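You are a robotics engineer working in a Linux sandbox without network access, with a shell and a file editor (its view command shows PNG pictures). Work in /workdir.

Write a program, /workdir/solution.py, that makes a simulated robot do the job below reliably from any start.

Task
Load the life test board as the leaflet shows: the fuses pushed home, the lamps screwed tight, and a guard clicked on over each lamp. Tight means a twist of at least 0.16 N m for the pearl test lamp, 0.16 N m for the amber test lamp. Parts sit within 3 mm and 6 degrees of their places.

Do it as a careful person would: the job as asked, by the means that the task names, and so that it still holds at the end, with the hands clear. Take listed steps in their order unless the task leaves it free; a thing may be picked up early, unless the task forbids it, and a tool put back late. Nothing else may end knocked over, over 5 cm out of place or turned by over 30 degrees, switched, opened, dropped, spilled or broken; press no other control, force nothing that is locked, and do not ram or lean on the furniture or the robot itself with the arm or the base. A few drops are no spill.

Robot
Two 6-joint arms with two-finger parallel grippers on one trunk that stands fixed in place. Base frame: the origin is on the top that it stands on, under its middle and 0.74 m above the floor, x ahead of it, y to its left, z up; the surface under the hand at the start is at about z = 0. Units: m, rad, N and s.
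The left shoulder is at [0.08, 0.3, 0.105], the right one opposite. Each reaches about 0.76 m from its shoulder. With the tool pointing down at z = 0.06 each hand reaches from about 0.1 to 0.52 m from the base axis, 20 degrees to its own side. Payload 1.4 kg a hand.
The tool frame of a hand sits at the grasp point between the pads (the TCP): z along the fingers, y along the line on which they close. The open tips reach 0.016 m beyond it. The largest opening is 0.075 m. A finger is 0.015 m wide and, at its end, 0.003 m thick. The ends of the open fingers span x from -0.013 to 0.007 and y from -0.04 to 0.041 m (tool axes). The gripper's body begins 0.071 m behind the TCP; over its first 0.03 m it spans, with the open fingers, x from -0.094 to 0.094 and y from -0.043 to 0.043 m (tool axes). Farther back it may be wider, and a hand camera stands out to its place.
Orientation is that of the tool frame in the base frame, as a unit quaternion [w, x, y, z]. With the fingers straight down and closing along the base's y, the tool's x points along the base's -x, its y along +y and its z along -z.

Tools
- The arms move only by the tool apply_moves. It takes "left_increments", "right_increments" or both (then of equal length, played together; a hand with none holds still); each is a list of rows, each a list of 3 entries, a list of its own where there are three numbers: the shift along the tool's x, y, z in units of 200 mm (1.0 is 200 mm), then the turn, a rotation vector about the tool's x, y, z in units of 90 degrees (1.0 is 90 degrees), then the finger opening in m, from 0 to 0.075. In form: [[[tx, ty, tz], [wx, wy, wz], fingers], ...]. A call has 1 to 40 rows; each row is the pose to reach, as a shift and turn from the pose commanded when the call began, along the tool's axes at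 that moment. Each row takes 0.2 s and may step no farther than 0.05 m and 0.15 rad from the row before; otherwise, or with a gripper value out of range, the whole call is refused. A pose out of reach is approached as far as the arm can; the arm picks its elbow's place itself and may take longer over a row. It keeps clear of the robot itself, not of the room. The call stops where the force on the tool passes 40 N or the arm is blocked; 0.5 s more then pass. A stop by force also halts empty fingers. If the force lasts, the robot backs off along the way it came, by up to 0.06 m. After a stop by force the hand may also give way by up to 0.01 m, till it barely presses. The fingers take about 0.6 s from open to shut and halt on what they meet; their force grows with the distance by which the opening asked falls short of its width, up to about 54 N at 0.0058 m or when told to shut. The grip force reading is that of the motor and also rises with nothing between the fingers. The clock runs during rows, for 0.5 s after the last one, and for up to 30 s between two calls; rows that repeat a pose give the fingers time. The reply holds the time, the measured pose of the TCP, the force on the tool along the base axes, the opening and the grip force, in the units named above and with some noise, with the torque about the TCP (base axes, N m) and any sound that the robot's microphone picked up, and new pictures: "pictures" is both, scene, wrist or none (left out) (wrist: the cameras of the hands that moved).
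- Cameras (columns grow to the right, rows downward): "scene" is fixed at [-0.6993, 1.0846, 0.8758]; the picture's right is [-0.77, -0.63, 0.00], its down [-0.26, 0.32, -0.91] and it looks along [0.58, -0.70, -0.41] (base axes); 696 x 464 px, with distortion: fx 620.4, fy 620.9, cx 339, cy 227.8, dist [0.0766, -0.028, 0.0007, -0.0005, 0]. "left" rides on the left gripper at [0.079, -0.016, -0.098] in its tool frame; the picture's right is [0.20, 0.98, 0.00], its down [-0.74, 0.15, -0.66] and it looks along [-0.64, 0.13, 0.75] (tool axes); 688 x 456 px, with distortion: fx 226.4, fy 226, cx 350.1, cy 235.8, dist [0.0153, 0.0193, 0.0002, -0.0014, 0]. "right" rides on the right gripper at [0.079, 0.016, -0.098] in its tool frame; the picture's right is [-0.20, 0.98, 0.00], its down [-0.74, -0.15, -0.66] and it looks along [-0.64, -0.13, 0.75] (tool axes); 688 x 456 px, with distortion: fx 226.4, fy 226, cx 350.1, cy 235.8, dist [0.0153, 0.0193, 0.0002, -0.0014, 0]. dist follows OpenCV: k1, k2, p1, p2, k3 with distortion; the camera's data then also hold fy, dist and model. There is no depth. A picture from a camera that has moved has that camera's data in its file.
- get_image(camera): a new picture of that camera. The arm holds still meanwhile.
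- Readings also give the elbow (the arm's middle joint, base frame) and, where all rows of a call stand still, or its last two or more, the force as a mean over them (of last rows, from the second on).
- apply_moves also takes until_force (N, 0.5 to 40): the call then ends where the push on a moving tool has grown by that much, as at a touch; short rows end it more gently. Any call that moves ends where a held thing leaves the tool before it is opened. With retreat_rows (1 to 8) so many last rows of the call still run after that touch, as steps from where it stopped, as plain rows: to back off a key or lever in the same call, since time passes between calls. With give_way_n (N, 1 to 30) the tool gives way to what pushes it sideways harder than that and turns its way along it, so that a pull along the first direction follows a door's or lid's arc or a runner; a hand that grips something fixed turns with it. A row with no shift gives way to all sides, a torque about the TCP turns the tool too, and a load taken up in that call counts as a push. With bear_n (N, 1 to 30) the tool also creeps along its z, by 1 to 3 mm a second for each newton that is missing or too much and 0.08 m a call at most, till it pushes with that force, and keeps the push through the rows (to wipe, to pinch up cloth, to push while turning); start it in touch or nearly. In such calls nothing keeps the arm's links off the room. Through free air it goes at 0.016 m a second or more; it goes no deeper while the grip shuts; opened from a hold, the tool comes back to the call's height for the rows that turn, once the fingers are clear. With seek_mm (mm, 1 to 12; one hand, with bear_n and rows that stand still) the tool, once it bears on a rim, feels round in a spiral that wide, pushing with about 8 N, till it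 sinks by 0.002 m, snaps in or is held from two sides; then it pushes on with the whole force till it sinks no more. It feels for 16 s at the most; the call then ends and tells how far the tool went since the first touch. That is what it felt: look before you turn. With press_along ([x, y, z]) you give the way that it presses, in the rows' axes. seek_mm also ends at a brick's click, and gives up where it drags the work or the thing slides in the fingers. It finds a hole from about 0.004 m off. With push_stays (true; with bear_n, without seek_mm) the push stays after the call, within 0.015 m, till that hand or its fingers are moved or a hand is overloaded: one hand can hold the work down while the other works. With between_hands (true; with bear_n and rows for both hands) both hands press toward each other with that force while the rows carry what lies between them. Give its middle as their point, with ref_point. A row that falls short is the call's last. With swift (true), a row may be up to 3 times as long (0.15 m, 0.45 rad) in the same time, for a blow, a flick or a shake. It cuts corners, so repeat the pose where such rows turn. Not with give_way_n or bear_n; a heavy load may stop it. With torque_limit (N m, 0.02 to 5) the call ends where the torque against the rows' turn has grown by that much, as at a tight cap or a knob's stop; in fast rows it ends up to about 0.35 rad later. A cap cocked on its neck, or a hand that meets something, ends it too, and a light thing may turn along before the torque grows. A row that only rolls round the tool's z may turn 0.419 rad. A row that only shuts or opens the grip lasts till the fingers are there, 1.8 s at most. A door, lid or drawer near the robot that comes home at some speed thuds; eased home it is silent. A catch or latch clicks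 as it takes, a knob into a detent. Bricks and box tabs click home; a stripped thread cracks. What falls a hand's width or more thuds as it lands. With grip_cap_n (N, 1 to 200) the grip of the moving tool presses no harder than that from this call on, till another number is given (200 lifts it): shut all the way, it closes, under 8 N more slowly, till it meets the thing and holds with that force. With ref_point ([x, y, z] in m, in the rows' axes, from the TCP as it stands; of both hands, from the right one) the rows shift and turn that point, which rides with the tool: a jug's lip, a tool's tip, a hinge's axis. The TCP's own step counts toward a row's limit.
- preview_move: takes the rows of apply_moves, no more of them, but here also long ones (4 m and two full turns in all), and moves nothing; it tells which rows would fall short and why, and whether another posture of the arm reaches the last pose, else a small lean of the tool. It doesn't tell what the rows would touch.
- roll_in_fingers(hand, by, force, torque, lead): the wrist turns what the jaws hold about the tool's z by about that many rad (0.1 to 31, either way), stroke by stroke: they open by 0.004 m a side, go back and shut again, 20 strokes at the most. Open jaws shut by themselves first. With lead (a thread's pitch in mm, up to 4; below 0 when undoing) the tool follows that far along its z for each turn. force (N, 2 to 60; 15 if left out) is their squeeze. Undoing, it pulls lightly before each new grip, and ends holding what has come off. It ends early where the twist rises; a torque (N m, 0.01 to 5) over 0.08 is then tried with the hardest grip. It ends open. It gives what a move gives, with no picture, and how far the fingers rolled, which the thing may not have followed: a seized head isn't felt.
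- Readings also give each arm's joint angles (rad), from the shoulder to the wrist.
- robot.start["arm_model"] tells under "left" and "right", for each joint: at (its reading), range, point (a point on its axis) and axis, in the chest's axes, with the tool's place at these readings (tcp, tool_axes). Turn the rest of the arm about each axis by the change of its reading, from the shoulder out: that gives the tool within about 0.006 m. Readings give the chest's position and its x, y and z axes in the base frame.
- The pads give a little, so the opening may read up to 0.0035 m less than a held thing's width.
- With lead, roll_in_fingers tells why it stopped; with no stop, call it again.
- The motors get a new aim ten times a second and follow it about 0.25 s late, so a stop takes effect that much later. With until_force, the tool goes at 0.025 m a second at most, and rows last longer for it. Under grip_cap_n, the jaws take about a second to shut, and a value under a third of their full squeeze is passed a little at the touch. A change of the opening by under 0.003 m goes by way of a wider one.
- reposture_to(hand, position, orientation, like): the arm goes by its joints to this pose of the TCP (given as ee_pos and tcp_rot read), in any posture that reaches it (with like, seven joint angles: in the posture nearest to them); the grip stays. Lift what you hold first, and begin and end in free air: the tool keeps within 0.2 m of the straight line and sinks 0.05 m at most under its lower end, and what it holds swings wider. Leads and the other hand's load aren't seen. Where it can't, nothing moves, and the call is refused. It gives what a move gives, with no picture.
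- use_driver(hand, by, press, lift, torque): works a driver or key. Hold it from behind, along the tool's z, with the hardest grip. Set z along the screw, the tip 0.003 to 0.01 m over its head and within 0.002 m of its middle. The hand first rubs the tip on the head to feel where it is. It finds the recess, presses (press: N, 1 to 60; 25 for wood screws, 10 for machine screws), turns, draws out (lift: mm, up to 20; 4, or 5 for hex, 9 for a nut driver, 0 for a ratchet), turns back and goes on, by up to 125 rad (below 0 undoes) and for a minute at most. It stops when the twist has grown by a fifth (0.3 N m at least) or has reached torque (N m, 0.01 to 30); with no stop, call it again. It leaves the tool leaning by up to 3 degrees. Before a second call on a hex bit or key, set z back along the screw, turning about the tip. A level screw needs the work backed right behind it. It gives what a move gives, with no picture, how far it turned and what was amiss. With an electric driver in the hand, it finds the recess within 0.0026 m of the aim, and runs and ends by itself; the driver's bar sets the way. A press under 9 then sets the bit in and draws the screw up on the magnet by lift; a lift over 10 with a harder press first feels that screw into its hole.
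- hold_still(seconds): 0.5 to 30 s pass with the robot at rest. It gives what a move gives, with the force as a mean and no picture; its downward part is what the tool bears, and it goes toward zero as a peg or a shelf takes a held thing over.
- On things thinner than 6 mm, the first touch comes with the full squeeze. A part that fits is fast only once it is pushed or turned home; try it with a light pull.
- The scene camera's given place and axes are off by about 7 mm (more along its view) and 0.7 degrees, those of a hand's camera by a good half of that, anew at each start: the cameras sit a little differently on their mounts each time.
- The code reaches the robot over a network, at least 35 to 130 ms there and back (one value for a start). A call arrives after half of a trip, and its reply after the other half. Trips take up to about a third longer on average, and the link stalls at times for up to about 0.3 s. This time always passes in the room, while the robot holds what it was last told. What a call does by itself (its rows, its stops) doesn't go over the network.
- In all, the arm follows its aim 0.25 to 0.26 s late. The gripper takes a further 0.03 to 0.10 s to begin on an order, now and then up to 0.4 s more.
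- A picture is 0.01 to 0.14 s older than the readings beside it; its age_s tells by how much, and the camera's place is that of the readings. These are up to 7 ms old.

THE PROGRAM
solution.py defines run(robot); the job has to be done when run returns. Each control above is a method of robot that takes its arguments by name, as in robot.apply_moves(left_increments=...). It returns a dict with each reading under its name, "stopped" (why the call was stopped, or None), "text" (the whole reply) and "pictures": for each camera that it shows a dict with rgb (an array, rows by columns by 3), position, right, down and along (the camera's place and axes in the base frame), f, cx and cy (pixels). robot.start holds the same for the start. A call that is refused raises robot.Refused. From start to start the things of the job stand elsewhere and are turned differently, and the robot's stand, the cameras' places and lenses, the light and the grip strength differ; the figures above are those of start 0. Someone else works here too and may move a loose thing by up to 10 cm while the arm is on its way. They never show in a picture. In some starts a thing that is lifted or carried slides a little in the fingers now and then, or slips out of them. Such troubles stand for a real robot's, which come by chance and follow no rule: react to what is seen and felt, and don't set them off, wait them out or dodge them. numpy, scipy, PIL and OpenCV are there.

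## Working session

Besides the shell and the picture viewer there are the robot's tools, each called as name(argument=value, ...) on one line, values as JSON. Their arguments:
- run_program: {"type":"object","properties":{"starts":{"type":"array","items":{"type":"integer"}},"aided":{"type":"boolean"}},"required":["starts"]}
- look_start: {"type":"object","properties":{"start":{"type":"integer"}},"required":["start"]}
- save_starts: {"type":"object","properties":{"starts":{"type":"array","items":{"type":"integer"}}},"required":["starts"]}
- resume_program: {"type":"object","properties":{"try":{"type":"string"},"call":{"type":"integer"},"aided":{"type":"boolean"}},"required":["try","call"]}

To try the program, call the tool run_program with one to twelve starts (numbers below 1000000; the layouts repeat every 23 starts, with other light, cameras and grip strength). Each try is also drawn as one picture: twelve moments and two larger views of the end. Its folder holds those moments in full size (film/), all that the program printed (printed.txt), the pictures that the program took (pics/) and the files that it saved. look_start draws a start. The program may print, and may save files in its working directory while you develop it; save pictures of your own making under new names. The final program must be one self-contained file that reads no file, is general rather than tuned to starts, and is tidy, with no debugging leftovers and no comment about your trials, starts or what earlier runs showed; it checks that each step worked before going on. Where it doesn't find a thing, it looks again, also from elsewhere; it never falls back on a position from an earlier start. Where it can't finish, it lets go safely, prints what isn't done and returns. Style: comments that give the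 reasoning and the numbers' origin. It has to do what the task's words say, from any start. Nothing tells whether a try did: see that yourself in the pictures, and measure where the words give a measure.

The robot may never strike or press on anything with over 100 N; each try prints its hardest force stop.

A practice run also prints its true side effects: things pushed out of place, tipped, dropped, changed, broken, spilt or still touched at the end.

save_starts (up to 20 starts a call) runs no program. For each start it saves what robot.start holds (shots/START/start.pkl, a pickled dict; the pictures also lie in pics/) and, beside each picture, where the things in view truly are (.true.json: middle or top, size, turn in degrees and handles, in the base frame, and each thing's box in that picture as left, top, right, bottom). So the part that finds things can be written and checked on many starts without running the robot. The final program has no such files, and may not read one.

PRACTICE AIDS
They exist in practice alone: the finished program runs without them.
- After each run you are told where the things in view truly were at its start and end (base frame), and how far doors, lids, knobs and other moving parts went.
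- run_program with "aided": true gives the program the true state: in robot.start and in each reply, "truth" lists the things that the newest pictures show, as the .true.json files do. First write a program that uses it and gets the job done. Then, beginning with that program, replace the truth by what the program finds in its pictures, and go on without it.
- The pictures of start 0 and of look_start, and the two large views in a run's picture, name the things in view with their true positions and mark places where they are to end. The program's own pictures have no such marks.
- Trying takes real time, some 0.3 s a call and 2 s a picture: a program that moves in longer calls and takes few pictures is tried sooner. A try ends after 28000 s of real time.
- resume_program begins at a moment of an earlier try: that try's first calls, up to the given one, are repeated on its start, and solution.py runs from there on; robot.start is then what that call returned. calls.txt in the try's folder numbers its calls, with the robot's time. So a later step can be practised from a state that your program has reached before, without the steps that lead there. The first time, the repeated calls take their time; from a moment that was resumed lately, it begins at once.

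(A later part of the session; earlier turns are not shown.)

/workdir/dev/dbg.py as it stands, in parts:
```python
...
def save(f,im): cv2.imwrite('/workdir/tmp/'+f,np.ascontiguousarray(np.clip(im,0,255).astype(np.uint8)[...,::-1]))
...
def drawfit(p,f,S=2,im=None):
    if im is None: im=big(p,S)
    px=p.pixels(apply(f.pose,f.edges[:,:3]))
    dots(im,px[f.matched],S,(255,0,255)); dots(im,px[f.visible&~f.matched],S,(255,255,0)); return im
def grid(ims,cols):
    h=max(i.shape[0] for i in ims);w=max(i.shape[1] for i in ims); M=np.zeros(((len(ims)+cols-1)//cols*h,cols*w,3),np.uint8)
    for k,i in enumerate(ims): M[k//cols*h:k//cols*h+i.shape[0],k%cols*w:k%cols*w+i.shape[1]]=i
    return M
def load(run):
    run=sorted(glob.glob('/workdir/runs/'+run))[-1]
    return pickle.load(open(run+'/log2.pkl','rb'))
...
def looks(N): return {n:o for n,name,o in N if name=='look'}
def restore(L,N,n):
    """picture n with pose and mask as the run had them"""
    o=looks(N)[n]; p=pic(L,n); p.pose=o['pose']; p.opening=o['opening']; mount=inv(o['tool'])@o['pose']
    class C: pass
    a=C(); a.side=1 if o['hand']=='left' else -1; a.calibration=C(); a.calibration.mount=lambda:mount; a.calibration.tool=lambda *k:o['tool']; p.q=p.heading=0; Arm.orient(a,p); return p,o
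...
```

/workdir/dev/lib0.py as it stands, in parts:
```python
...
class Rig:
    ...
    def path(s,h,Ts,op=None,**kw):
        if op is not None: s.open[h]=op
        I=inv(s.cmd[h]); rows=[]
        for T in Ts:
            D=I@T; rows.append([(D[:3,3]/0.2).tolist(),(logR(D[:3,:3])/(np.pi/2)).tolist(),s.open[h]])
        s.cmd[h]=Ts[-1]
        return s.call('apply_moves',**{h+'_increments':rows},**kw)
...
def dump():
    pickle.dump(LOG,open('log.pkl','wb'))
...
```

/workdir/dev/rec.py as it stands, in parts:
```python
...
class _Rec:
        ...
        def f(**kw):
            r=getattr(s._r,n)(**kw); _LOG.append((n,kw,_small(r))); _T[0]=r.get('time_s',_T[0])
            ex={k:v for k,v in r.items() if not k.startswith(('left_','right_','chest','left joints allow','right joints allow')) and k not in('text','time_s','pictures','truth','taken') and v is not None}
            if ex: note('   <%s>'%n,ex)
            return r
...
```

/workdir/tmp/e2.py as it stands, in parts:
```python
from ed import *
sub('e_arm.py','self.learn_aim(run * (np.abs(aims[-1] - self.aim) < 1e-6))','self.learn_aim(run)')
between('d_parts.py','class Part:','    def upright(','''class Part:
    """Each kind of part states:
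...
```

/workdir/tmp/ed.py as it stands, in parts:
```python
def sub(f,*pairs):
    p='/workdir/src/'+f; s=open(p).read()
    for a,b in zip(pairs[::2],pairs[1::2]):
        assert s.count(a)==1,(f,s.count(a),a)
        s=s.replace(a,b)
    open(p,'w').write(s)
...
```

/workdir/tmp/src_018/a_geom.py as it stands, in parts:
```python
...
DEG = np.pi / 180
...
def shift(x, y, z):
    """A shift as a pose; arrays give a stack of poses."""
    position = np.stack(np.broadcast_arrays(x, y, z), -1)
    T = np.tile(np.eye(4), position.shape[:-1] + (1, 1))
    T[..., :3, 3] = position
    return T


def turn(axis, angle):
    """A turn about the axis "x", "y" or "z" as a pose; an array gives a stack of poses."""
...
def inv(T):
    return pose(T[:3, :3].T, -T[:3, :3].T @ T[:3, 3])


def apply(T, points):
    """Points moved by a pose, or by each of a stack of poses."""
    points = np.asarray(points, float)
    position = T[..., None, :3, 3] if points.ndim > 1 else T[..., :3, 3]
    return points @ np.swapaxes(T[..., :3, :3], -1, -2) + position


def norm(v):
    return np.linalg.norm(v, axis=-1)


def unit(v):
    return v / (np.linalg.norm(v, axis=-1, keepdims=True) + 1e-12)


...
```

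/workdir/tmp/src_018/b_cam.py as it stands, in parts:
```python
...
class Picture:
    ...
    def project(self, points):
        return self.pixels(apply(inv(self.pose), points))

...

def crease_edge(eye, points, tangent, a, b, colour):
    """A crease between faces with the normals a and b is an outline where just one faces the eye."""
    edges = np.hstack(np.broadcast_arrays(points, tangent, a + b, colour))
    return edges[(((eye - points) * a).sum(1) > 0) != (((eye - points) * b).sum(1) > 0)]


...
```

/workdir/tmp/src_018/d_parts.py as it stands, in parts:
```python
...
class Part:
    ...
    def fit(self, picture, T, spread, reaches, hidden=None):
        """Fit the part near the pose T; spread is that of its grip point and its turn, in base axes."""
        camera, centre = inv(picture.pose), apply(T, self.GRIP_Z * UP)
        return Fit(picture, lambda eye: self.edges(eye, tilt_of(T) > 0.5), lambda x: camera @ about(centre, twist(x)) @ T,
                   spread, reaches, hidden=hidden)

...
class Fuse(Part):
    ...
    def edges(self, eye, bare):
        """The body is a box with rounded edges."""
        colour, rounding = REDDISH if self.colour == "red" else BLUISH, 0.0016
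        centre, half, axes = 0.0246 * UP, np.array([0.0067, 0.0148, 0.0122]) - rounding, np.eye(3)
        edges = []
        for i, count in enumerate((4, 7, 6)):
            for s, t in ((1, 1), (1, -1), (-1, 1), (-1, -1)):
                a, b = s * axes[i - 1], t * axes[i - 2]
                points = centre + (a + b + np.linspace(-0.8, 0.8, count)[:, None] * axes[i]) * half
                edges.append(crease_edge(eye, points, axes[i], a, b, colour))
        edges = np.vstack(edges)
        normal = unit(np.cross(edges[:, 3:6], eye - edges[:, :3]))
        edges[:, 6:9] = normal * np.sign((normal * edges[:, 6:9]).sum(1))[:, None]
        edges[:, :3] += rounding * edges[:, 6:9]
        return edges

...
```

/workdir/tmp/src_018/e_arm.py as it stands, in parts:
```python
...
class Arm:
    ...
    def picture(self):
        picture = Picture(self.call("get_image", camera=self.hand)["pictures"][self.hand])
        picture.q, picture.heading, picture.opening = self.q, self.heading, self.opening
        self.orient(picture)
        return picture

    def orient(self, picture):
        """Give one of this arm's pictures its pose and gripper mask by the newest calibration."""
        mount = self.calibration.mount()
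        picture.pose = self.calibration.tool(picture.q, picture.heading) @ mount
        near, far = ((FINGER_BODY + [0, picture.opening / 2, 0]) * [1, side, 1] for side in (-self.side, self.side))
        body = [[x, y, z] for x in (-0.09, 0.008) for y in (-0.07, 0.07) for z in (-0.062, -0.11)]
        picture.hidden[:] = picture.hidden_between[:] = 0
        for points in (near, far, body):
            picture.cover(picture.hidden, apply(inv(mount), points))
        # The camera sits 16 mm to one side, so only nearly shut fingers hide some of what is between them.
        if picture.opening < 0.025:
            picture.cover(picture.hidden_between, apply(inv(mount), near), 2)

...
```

View /workdir/tmp/m.png

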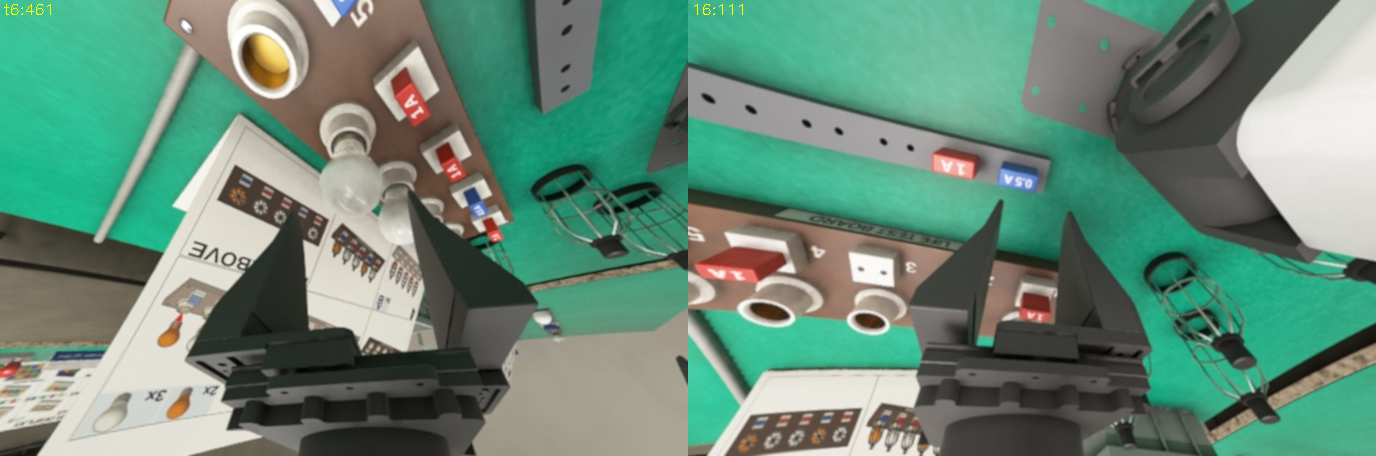

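```bash
cd /workdir && awk -F'[[ ]' '($2>=26 && $2<=95)' runs/018_start15/trace.txt | cut -c1-170 | grep -v "settle\|board\|preview"; awk -F'[[ ]' '($2>=185 && $2<=204)||($2>=570&&$2<=584)' runs/018_start15/trace.txt | cut -c1-170 | grep -v "preview"
```

```text
[26 44s]    fingers right 72 0.95 [ 2.2 -2.  -0.8]
[26 44s]    fingers right 67 0.88 [-0.  -0.  -0.1]
[26 44s]    fingers right 69 0.91 [-0. -0. -0.]
[26 44s]    fingers right 71 0.93 [-0.  0. -0.]
[26 44s]    NEW red fuse [153.1 130.6] 3.37
[26 44s]    NEW red fuse [158.9 177.5] 3.62
[26 44s]    NEW blue fuse [147.   82.6] 1.83
[26 44s]    NEW red fuse [140.9  34.7] 2.17
[26 44s]    NEW blue fuse [164.3 225.9] 1.33
[26 44s]    NEW pearl lamp [ 192.1 -163.4] 3.09
[26 44s]    NEW amber lamp [203.3 -88.1] 2.86
[26 44s]    NEW pearl lamp [ 266.4 -174.8] 2.79
[26 44s]    NEW amber lamp [278.8 -99.3] 1.69
[26 44s]    NEW pearl lamp [ 335.5 -159.5] 1.8
[26 44s]    NEW guard [228.4 589.8] 1.64
[26 44s]    NEW guard [ 96.  463.8] 1.45
[26 44s]    NEW guard [178.  479.3] 2.17
[26 44s]    NEW guard [276.5 503.9] 2.6
[26 44s]    NEW guard [403.1 525.2] 2.11
[26 44s] PLAN 1 left red fuse [158.9 177.5] yaw 0 tilt -10 to 0 [255.  357.2]  cost 12.7
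[30 70s]    locate red fuse 34 1.0 [-0.2 -0.1  0.7] [ 0.2  0.3 -0. ] TRUE [0.162, 0.184, 0.023] err [-0.4  0.1  1.6] tilt 0/0.4 yaw -9/-9.5
[32 74s]    locate red fuse 32 0.94 [ 0.1 -0.   0.2] [0.2 0.2 0.8] TRUE [0.162, 0.184, 0.023] err [-0.3  0.1  1.8] tilt 0/0.3 yaw -9/-8.7
[38 81s]    gripped 0.0293 [-0.8  0.3 -0.4] [0. 1. 0.]
[39 83s]    lifted 0.32006370192298567 -1.3542841625119526 0.0293 [-0.6 -0.1 -1. ]
[42 87s]    hold red fuse 28 0.82 [-0.5 -0.   0.4] [-0.4  0.  -0.2] TRUE [0.268, 0.359, 0.067] err [-0.3  0.8  0.3] tilt 0/0.4 yaw 0/-0.1
[44 89s]    slid? 27 0.79 21.0 | 33 0.97 31.3
[44 89s]    hold red fuse 33 0.97 [-1.5  0.4  1.9] [-1.9  1.5 -1.1] TRUE [0.263, 0.358, 0.056] err [ 0.5  1.  -1.2] tilt 1/2.4 yaw -1/0.2
[50 98s]    lowered [ 0.1 -0.6  9.5] [ 0.4 -0.  -0.4] [ 2.4  0.1 13.7]
[53 100s]    hold red fuse 33 0.97 [0.  0.  0.1] [-0.4  0.3 -0.1] TRUE [0.264, 0.357, 0.057] err [ 0.   1.5 -1.4] tilt 3/0.7 yaw -1/-0.1
[56 105s]    lowered [-0.6 -1.   9.4] [ 0.2  0.1 -0.1] [ 2.5 -0.6 13.8]
[59 107s]    hold red fuse 33 0.97 [-0.1  0.   0.1] [-0.5  0.1 -0.1] TRUE [0.266, 0.358, 0.057] err [ 0.4  1.3 -1.1] tilt 3/0.2 yaw -1/-0.2
[61 110s]    lowered [0.5 0.2 9.2] [ 0.  -0.1 -0.2] [ 3.  -0.3 13.3]
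[64 112s]    hold red fuse 34 1.0 [-0.1 -0.  -0.1] [-0.2  0.4 -0.2] TRUE [0.264, 0.361, 0.049] err [-0.6  0.8 -0.4] tilt 3/0.6 yaw 0/0.5
[70 122s]    lowered [-2.6  0.1  9.1] [ 0.2 -0.5  0.2] [ 0.9  0.  11.2]
[73 124s]    hold red fuse 34 1.0 [-0.1  0.   0.1] [-0.3  0.  -0.2] TRUE [0.266, 0.359, 0.058] err [ 0.5  1.8 -1.6] tilt 3/0.2 yaw -1/-0.1
[78 132s]    lowered [-1.2 -0.1 10.1] [ 0.1 -0.4  0.1] [ 0.9  0.2 11.1]
[81 133s]    hold red fuse 33 0.97 [-0.2  0.   0. ] [-0.3 -0.2 -0.2] TRUE [0.26, 0.358, 0.057] err [ 0.   1.1 -1. ] tilt 3/0.4 yaw -1/0.4
[82 136s]    lowered [-2.7 -0.4  9.6] [0.1 0.4 0.4] [ 4.2  0.1 13.1]
[83 136s] MISHAP the red fuse did not go in
[88 140s]    hold red fuse 34 1.0 [-0.2  0.1  0. ] [-0.4 -0.5 -0.3] TRUE [0.263, 0.358, 0.07] err [ 0.5  1.7 -1.7] tilt 3/0.5 yaw -1/-0.0
[90 142s]    hold red fuse 32 0.94 [-0.  0.  0.] [-0.4 -0.1 -0.2] TRUE [0.264, 0.358, 0.057] err [ 0.3  1.1 -0.9] tilt 3/0.5 yaw -1/-0.1
[93 147s]    lowered [0.1 2.3 4.3] [ 0.9 -0.   0.6] [2.1 0.3 6.9]
[94 149s]    <apply_moves> {'heard': 'snap'}
[94 149s]    pressed -0.695057006411804 [ 2.8 -1.6  8.2] 1
[186 267s]    board left (170, 0.98) [-0.  -0.3 -0.3] [-0.1 -0.   0.1]
[186 267s]    hold red fuse 20 1.0 [-0.3  0.   0.2] [0.3 0.  0. ] TRUE [0.263, 0.121, 0.059] err [ 0.6 -0.7 -1.4] tilt 0/0.1 yaw 0/0.1
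[186 267s]       settle [-0.4  0.3  0.6] [ 0.1 -0.1  0.1] [ -2.7  19.8  13.9  -9.9  -7.2 -10.8]
[187 269s]    lowered [ 0.5 -0.3  5. ] [-0.3 -0.2  0.1] [-0.5 -0.8  5.4]
[188 272s]    <apply_moves> {'heard': 'snap'}
[188 272s]    pressed -1.1132347053574263 [0.2 0.3 4.9] 1
[192 275s]    board left (181, 0.99) [-0.3 -0.5 -0.1] [-0.  0.  0.]
[192 275s]    locate red fuse 27 0.79 [ 0.3 -0.2 -0.9] [ 0.  -0.1  1.2] TRUE [0.264, 0.12, 0.042] err [ 0.3 -0.2 -0.9] tilt 0/0.1 yaw 0/1.2
[192 275s] PLAN 1 left pearl lamp [ 192.1 -163.4] yaw -60 tilt 24 to 0 [314.9 359.2]  cost 10.0
[195 279s]    board left (0, 0.0) [0. 0. 0.] [0. 0. 0.]
[195 279s]    locate pearl lamp 33 0.89 [-0.3  0.4  0.3] [ 0.  0. -0.] TRUE [0.183, -0.159, 0.049] err [1.2 0.2 2.7] tilt 0/0.0 yaw -11/-1.9
[197 282s]    board left (0, 0.0) [0. 0. 0.] [0. 0. 0.]
[197 282s]    locate pearl lamp 27 0.75 [ 1.7 -0.5 -0.1] [-0.   0.1 -0. ] TRUE [0.183, -0.159, 0.049] err [ 2.8 -0.4  2.6] tilt 0/0.1 yaw -11/-1.9
[197 282s]       settle [-2.6  0.3 -1.2] [-0.2 -0.2 -0.1] [ 7.  19.8 10.8 -6.1 11.7 11.9]
[198 284s]       settle [-0.2  0.5 -3. ] [ 0.2 -0.9  0.1] [  4.6   5.7   9.5 -14.7 -10.    4.6]
[199 285s]       settle [-0.2  0.1 -2.1] [ 0.1 -0.8  0.4] [  2.3 -25.4   8.5 -10.9  -6.   -6.4]
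[200 287s]       settle [-0.2  0.1 -1.9] [ 0.1 -0.8  0.4] [  1.4 -26.8   5.9  -7.3  -3.6  -3.8]
[201 288s]       settle [ 0.8 -3.   2.7] [-0.7 -1.2 -0.1] [  1.3 -11.8  -5.4   0.5  -2.1   8.8]
[202 289s] MISHAP the left hand does not get to its place
[203 291s] PLAN 1 left pearl lamp [ 194.1 -164.4] yaw -90 tilt 24 to 0 [314.9 359.2]  cost 10.0
[571 977s]    gripped 0.0473 [-0.4 -0.3  0.1] [ 2. -1.  4.]
[572 979s]    lifted -1.3465500619911677 -0.8163164798281817 0.0473 [-1.1  0.7 -1.3]
[575 983s]    board right (196, 0.99) [-0.2  0.8  0.4] [0.  0.1 0.1]
[575 983s]    hold amber lamp 56 0.88 [-0.3  0.3 -0. ] [-0.6  0.2  0.1] TRUE [0.324, 0.038, 0.107] err [ 0.6  0.5 -0.6] tilt 1/1.0 yaw 7/15.3
[577 985s]    board right (188, 0.98) [-0.3 -0.5 -0.7] [-0.2  0.1 -0. ]
[577 985s]    hold amber lamp 56 0.88 [-0.2  0.3  0. ] [-0.3  0.1  0.1] TRUE [0.323, 0.039, 0.09] err [0.2 0.2 0.7] tilt 1/1.0 yaw 6/15.1
[577 985s]       settle [-1.2 -1.5 -6.3] [-0.9  0.5  0.1] [  5.7 -30.   14.6 -17.4  11.   13.1]
[578 986s]       settle [-1.5 -1.4 -4.9] [-0.7  0.4  0.1] [  3.5 -23.6   3.  -11.7   8.8   8.7]
[579 988s]       settle [-0.3 -0.6 -2.2] [-0.2 -0.   0.4] [  2.  -21.4  -0.3 -10.6   4.  -11.3]
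[580 989s]       settle [-0.3 -0.7 -1.5] [-0.2 -0.2  0.5] [  1.1 -21.   -2.4  -5.4   1.8  -5.7]
[581 990s]       settle [ 0.1  1.  -0.1] [ 0.3 -0.3  0.3] [  0.7 -18.9  -1.2  -7.7   3.6  10.9]
[582 992s]       settle [-1.7 -2.6 -4.1] [-0.5  0.   0.8] [ -0.3 -14.4   4.6  -8.6   0.9  -9.5]
[583 993s] MISHAP the right hand does not get to its place
```

```bash
cd /workdir && for f in runs/01[68]_*/trace.txt; do grep -A1 "slid?" $f | grep -v "^--" | paste - - | awk -v f=${f:5:11} '{ if ($10 > $6+0.15*$8 && $9>0.55) print f,$0}' | sed 's/  */ /g' | cut -c1-215; done; echo; grep -c "lowered" runs/018_*/trace.txt | tr '\n' ' '; echo; grep -h "lowered" runs/018_*/trace.txt | awk -F'[][]' '{split($4,a," "); if (a[3]>8) print}' | wc -l
```

```text
016_start1/ [631 1138s] slid? 40 0.51 19.8 | 66 0.84 54.6	[631 1138s] hold guard 66 0.84 [ 0.4 -0.4 -0.6] [-1.7 -1.2 0.7] TRUE [0.326, -0.097, 0.177] err [-1.3 1.9 2.2] tilt 2/1.5 yaw -42/-59.7
016_start10 [562 963s] slid? 17 0.21 1.6 | 72 0.9 63.3	[562 963s] hold guard 72 0.9 [3.6 0.3 9.4] [ 0.4 1.9 -0.1] TRUE [0.321, -0.202, 0.175] err [ 0.2 1.2 -0.4] tilt 2/2.0 yaw -60/-60.0
016_start10 [616 1044s] slid? 40 0.51 19.5 | 64 0.81 51.5	[616 1044s] hold guard 64 0.81 [-0.4 -0.5 -0.6] [-0.7 -1.6 0.2] TRUE [0.32, -0.046, 0.185] err [ 8.4 5.6 -0.5] tilt 1/2.0 yaw 0/-14.5
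016_start17 [155 251s] slid? 47 0.76 35.4 | 53 0.85 45.2	[155 251s] hold pearl lamp 53 0.85 [ 0.2 0.3 -0.2] [ 0.1 0.6 -0. ] TRUE [0.323, 0.16, 0.09] err [ 0.5 -0.6 0.9] tilt 1/1.0 yaw 108/89.9
016_start17 [333 614s] slid? 50 0.77 32.7 | 53 0.82 41.2	[333 614s] hold pearl lamp 53 0.82 [0.2 0. 0.3] [-4.5 -0.3 0.7] TRUE [0.321, -0.005, 0.093] err [0.6 0.1 0.1] tilt 2/1.8 yaw 77/60.1
016_start17 [606 1143s] slid? 11 0.14 1.3 | 67 0.84 54.5	[606 1143s] hold guard 67 0.84 [4.6 0.2 9.7] [ 0. 2.3 -0. ] TRUE [0.321, -0.163, 0.173] err [ 0.4 0.6 -0.4] tilt 3/2.5 yaw -42/-45.1
016_start21 [397 697s] slid? 39 0.6 19.3 | 56 0.86 45.6	[397 697s] hold pearl lamp 56 0.86 [ 0.6 0.4 -0.4] [-5. -0.8 0.8] TRUE [0.325, 0.065, 0.107] err [ 0. -0.1 0. ] tilt 5/5.0 yaw 33/45.4
016_start4/ [133 226s] slid? 17 0.77 11.3 | 21 0.95 19.4	[133 226s] hold red fuse 21 0.95 [-1.3 -0.3 5.7] [-0.7 -0.4 -0. ] TRUE [0.261, 0.02, 0.065] err [ 1. 1.9 -2.8] tilt 2/0.7 yaw 0/0.1
016_start7/ [662 1200s] slid? 17 0.21 3.3 | 45 0.57 24.5	[662 1200s] hold guard 45 0.57 [-4.8 0.1 7. ] [-0.7 -5.5 0.2] TRUE [0.327, -0.065, 0.185] err [ 5.2 -3. -3.8] tilt 7/5.0 yaw -63/-59.8
018_start0/ [39 73s] slid? 10 0.29 2.7 | 34 1.0 31.5	[39 73s] hold blue fuse 34 1.0 [-2.5 0.1 12.8] [ 0.9 3.9 -0.4] TRUE [0.264, -0.36, 0.056] err [-0.3 -0.6 0.6] tilt 3/3.9 yaw 1/1.0
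018_start13 [265 440s] slid? 47 0.76 33.1 | 51 0.82 41.2	[265 440s] hold amber lamp 51 0.82 [-0.5 0.3 -0.3] [ 2.3 -2.5 -1. ] TRUE [0.321, 0.18, 0.11] err [ 0.9 1.1 -0.6] tilt 2/2.8 yaw 42/44.5
018_start15 [44 89s] slid? 27 0.79 21.0 | 33 0.97 31.3	[44 89s] hold red fuse 33 0.97 [-1.5 0.4 1.9] [-1.9 1.5 -1.1] TRUE [0.263, 0.358, 0.056] err [ 0.5 1. -1.2] tilt 1/2.4 yaw -1/0.2
018_start15 [161 234s] slid? 27 0.79 21.0 | 32 0.94 29.6	[161 234s] hold red fuse 32 0.94 [-1.9 0.5 2. ] [-1.3 1.4 0.1] TRUE [0.264, 0.2, 0.058] err [ 1.2 0.8 -2.6] tilt 1/2.4 yaw -1/-0.4
018_start16 [613 1077s] slid? 39 0.57 20.6 | 55 0.83 43.1	[613 1077s] hold amber lamp 55 0.83 [-0.5 0.1 0.1] [ 5.3 0.8 -0.4] TRUE [0.328, -0.062, 0.113] err [ 0.6 0.7 -0.9] tilt 4/4.2 yaw 28/29.0
018_start17 [193 313s] slid? 18 0.53 9.0 | 26 0.76 18.7	[193 313s] hold blue fuse 26 0.76 [-5.8 -0.3 6.6] [-0.5 3.2 -0.2] TRUE [0.272, 0.079, 0.062] err [1.1 0.2 0. ] tilt 40/2.9 yaw 1/0.6
018_start17 [204 332s] slid? 23 0.68 15.1 | 26 0.76 19.7	[204 332s] hold blue fuse 26 0.76 [-2.4 -0.1 2.3] [-0.7 -1.1 0.1] TRUE [0.26, 0.082, 0.061] err [ 8.9 0.4 -6. ] tilt 64/2.1 yaw 0/0.2
018_start17 [273 461s] slid? 26 0.76 19.8 | 29 0.85 24.5	[273 461s] hold blue fuse 29 0.85 [-1.2 0.2 1.6] [ 0.9 0.9 -0.6] TRUE [0.255, 0.082, 0.063] err [ 9.5 0.4 -8. ] tilt 67/2.1 yaw 1/1.1
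018_start17 [619 1113s] slid? 5 0.24 -2.1 | 17 0.81 11.0	[619 1113s] hold blue fuse 17 0.81 [-5.9 -0.8 10.5] [-0.3 -0. -0.9] TRUE [0.263, 0.074, 0.063] err [-1.1 -0.9 -1.9] tilt 89/0.5 yaw 231/1.3
018_start17 [628 1131s] slid? 15 0.71 10.6 | 19 0.9 16.9	[628 1131s] hold blue fuse 19 0.9 [-1. 0. 1.3] [-0.3 2.4 -1.1] TRUE [0.264, 0.083, 0.058] err [ 0.1 -2.5 -2.8] tilt 89/2.2 yaw 162/1.4
018_start17 [675 1229s] slid? 14 0.67 9.3 | 16 0.8 12.4	[675 1229s] hold blue fuse 16 0.8 [-3.4 0.2 0.9] [-0.2 9.5 0. ] TRUE [0.264, 0.085, 0.06] err [ 0.1 -5.2 -2.3] tilt 88/9.7 yaw 189/-0.0
018_start4/ [271 462s] slid? 44 0.71 29.0 | 50 0.81 39.7	[271 462s] hold amber lamp 50 0.81 [ 1. 0.3 -1.9] [ 2.1 -0.5 -0.7] TRUE [0.322, 0.182, 0.115] err [ 0.9 0.3 -0.3] tilt 2/1.9 yaw 61/44.3
018_start4/ [362 638s] slid? 49 0.78 36.8 | 55 0.86 46.6	[362 638s] hold pearl lamp 55 0.86 [ 0.2 0.4 -0.7] [ 2.1 -0.4 -0.5] TRUE [0.329, 0.095, 0.112] err [-0.6 -0.1 -0.2] tilt 3/2.7 yaw 60/43.9
018_start4/ [598 1113s] slid? 39 0.52 19.7 | 51 0.65 32.5	[598 1113s] hold guard 51 0.65 [-3.3 0.2 6.3] [ 0.7 1.7 -0.3] TRUE [0.326, -0.058, 0.179] err [ 1.5 -3.8 -2.4] tilt 1/2.8 yaw -57/-75.0
018_start6/ [915 2072s] slid? 40 0.6 23.5 | 48 0.72 33.8	[915 2072s] hold amber lamp 48 0.72 [ 1.4 0.7 -1.9] [-0.3 -0.2 0. ] TRUE [0.325, -0.011, 0.109] err [-0.6 -0.4 0.4] tilt 1/0.3 yaw 29/14.6

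runs/018_start0/trace.txt:15 runs/018_start10/trace.txt:15 runs/018_start11/trace.txt:15 runs/018_start13/trace.txt:17 runs/018_start15/trace.txt:21 runs/018_start16/trace.txt:18 runs/018_start17/trace.txt:29 runs/018_start2/trace.txt:15 runs/018_start3/trace.txt:15 runs/018_start4/trace.txt:17 runs/018_start6/trace.txt:11 runs/018_start7/trace.txt:17 
11
```

```bash
cd /workdir && cat > tmp/v1.py <<'E'
exec(open('/workdir/dev/dbg.py').read())
ims=[]
for run,n in (('018_start17',55),('018_start17',57),('018_start7',124),('018_start13',77),('018_start6',135),('018_start15',44)):
    L,N=load(run); lk=looks(N); n=min(lk,key=lambda k:abs(k-n)); p,o=restore(L,N,n)
    name,col,T,st=min((q for q in o['parts'] if q[0]=='fuse'),key=lambda q:norm(q[2][:3,3]-o['tool'][:3,3]))
    if o['held']: name,col,T=o['held']; T=o['tool']@T
    part=Fuse(col,T); f=part.fit(p,T,[.005,.005,.0015,.01,.01,.1],(10,6,4,3,2),p.hidden_between)
    print(n,f.count,f.share,f.x[:3]*1e3,f.x[3:]/DEG,np.sqrt(np.diag(f.covariance)),o['opening'])
    S=6; im=drawfit(p,f,S); c=(p.project(part.grip_point)*S).astype(int); ims.append(im[c[1]-230:c[1]+230,c[0]-220:c[0]+220])
save('m.png',grid(ims,3))
E
OMP_NUM_THREADS=1 python3 tmp/v1.py; grep -h touched runs/018_*/trace.txt | awk '{printf "%d ", $4+($4<0?-0.5:0.5)} END{print ""}'
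```

```text
55 29 0.8529411764705882 [0.8673 0.2469 0.1372] [ 0.0262  0.0208 -0.5939] [0.0003 0.0006 0.0012 0.0098 0.0091 0.0148] 0.0323
57 24 0.7058823529411765 [ 0.8243  0.3941 -0.5217] [ 0.0481 -0.1819  4.4626] [0.0003 0.0006 0.0008 0.0099 0.0088 0.0136] 0.0323
124 23 0.6764705882352942 [ 0.8097 -0.9201  0.1968] [-0.0082 -0.006   4.1357] [0.0002 0.0007 0.0008 0.0099 0.0088 0.0171] 0.0323
77 21 0.6176470588235294 [ 0.723  -0.2845 -0.0249] [0.0008 0.0173 3.8398] [0.0003 0.0006 0.0008 0.0099 0.0087 0.0158] 0.032
135 24 0.7058823529411765 [ 0.8678 -0.3043 -0.2193] [0.0036 0.0271 3.1178] [0.0002 0.0006 0.0008 0.0099 0.0089 0.0167] 0.0322
44 26 0.7647058823529411 [ 0.2607  0.0936 -0.7569] [0.1896 0.148  0.3827] [0.0004 0.0002 0.0008 0.0095 0.0091 0.0197] 0.0293
1 0 0 0 0 2 1 1 0 1 0 0 2 1 1 0 0 1 1 0 0 0 0 0 0 1 0 2 0 2 1 0 0 -5 -5 -6 -5 -5 -5 1 0 1 0 1 1 0 0 0 0 2 0 1 1 0 0 1 0 0 0 2 1 0 1 0 1 0 
```

View /workdir/tmp/m.png

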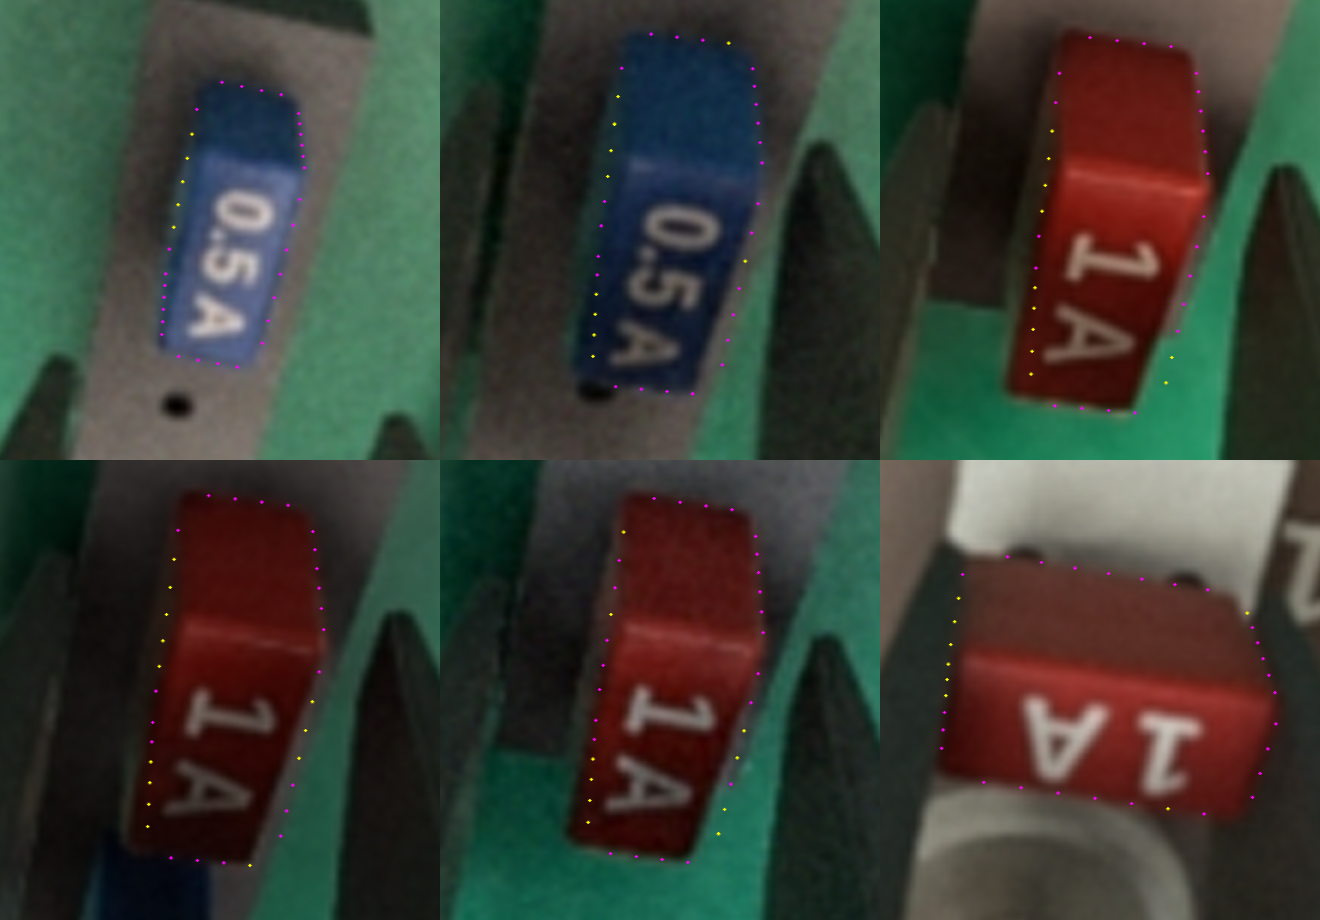

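```bash
cd /workdir/tmp && python3 - <<'E'
from ed import *
sub('b_cam.py','''def crease_edge(eye, points, tangent, a, b, colour):
    """A crease between faces with the normals a and b is an outline where just one faces the eye."""
    edges = np.hstack(np.broadcast_arrays(points, tangent, a + b, colour))
    return edges[(((eye - points) * a).sum(1) > 0) != (((eye - points) * b).sum(1) > 0)]
''','''def crease_edge(eye, points, tangent, a, b, colour, grazing=0.0):
    """A crease between faces with the normals a and b is an outline where just one faces the eye."""
    edges, sight = np.hstack(np.broadcast_arrays(points, tangent, a + b, colour)), unit(eye - points)
    return edges[((sight * a).sum(1) > grazing) != ((sight * b).sum(1) > grazing)]
''')
sub('d_parts.py','edges.append(crease_edge(eye, points, axes[i], a, b, colour))','edges.append(crease_edge(eye, points, axes[i], a, b, colour, GRAZE))')
sub('e_arm.py','if picture.opening < 0.025:','if picture.opening < 0.036:')
E
cat > v2.py <<'E'
exec(open('/workdir/dev/dbg.py').read())
import re
data=[]
if not os.path.exists('fuse.pkl'):
  for d in sorted(glob.glob('/workdir/runs/01[68]_*')):
    run=d.split('/')[-1]; L,N=load(run); lk=looks(N)
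    for n,o in lk.items():
        if n>(60 if run=='018_start17' else 170): break
        W=o['board']@inv(shift(.3,round(o['board'][1,3]*20)/20,0))
        tr=[t for t in L[n][2].get('truth') or [] if t['name'].endswith('fuse')]
        if not tr: continue
        tip=apply(o['tool'],[0,0,.03]); t=min(tr,key=lambda t:norm(apply(W,t['centre'])-tip)); c=apply(W,t['centre'])
        if norm((c-tip)[:2])>.025 or t['tilt']>1 or (o['held'] and o['held'][0]!='fuse'): continue
        T=W@shift(*t['centre'])@turn('z',(t['yaw']+90)*DEG)@shift(0,0,-.018)
        data.append((run,n,{n:L[n]},[(n,'look',o)],t['name'].split()[0],T))
  pickle.dump(data,open('fuse.pkl','wb'))
data=pickle.load(open('fuse.pkl','rb')); R={}
for run,n,L,N,col,T in data:
    p,o=restore(L,N,n); g=inv(T)@o['tool']; key=('held' if o['held'] else 'far' if g[2,3]>.06 else 'near', int(abs(g[1,1])<.7))
    for GRAZE in (0,.12,.2,.28):
        part=Fuse(col,T); f=part.fit(p,T,[.005,.005,.0015,.01,.01,.1],(10,6,4,3,2),p.hidden_between)
        R.setdefault(key,{}).setdefault(GRAZE,[]).append(np.r_[f.share,f.x[:3]*1e3,f.x[5]/DEG])
for k in sorted(R):
    for g,v in R[k].items():
        v=np.array(v); print(k,g,len(v),'share %.2f min %.2f'%(v[:,0].mean(),v[:,0].min()),'rms',np.sqrt((v[:,1:]**2).mean(0)).round(2),'max',np.abs(v[:,1:]).max(0).round(1))
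E
OMP_NUM_THREADS=1 python3 v2.py
```

```text
('far', 0) 0 95 share 0.99 min 0.74 rms [0.5  0.35 1.   0.43] max [1.1 0.8 1.8 2. ]
('far', 0) 0.12 95 share 1.00 min 0.82 rms [0.53 0.35 1.09 0.47] max [1.2 0.8 1.9 1.2]
('far', 0) 0.2 95 share 1.00 min 0.82 rms [0.53 0.35 1.09 0.48] max [1.2 0.8 1.9 1.2]
('far', 0) 0.28 95 share 1.00 min 0.82 rms [0.52 0.36 1.03 0.42] max [1.2 0.8 1.9 1. ]
('far', 1) 0 129 share 0.93 min 0.71 rms [0.34 0.31 0.28 0.87] max [1.1 0.9 0.9 1.9]
('far', 1) 0.12 129 share 0.99 min 0.68 rms [0.36 0.36 0.67 0.53] max [1.1 1.  1.4 1.7]
('far', 1) 0.2 129 share 0.99 min 0.68 rms [0.34 0.37 0.67 0.57] max [0.9 1.  1.4 2.3]
('far', 1) 0.28 129 share 0.99 min 0.68 rms [0.34 0.37 0.68 0.56] max [0.8 1.  1.4 2.3]
('held', 0) 0 97 share 0.98 min 0.88 rms [0.49 0.38 0.5  0.43] max [1.2 0.9 1.2 1.2]
('held', 0) 0.12 97 share 0.98 min 0.88 rms [0.49 0.38 0.5  0.43] max [1.2 0.9 1.2 1.2]
('held', 0) 0.2 97 share 0.98 min 0.88 rms [0.49 0.38 0.5  0.43] max [1.2 0.9 1.2 1.2]
('held', 0) 0.28 97 share 0.99 min 0.88 rms [0.48 0.38 0.47 0.44] max [1.2 0.9 1.2 1.2]
('held', 1) 0 139 share 0.97 min 0.82 rms [0.36 0.47 0.67 0.62] max [0.8 1.4 1.4 1.7]
('held', 1) 0.12 139 share 0.97 min 0.86 rms [0.34 0.41 0.51 0.51] max [0.9 1.1 1.4 1.2]
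('held', 1) 0.2 139 share 0.97 min 0.83 rms [0.34 0.41 0.49 0.52] max [0.9 1.1 1.4 1.4]
('held', 1) 0.28 139 share 0.97 min 0.86 rms [0.34 0.41 0.49 0.51] max [0.9 1.1 1.4 1.2]
('near', 0) 0 49 share 1.00 min 0.88 rms [0.5  0.49 0.72 0.51] max [1.2 1.4 1.5 1.4]
('near', 0) 0.12 49 share 1.00 min 1.00 rms [0.49 0.48 0.81 0.43] max [1.3 1.3 2.  0.9]
('near', 0) 0.2 49 share 1.00 min 1.00 rms [0.49 0.48 0.81 0.43] max [1.3 1.3 2.  0.9]
('near', 0) 0.28 49 share 1.00 min 1.00 rms [0.49 0.48 0.78 0.41] max [1.3 1.3 2.  0.8]
('near', 1) 0 66 share 0.73 min 0.62 rms [0.69 0.51 0.39 2.24] max [1.6 1.7 1.2 5.4]
('near', 1) 0.12 66 share 0.94 min 0.74 rms [0.46 0.4  0.53 0.56] max [1.  1.1 1.4 1.6]
('near', 1) 0.2 66 share 0.95 min 0.74 rms [0.45 0.37 0.54 0.51] max [1.  1.1 1.4 1.6]
('near', 1) 0.28 66 share 0.95 min 0.74 rms [0.45 0.37 0.54 0.52] max [1.  1.1 1.4 1.6]
```

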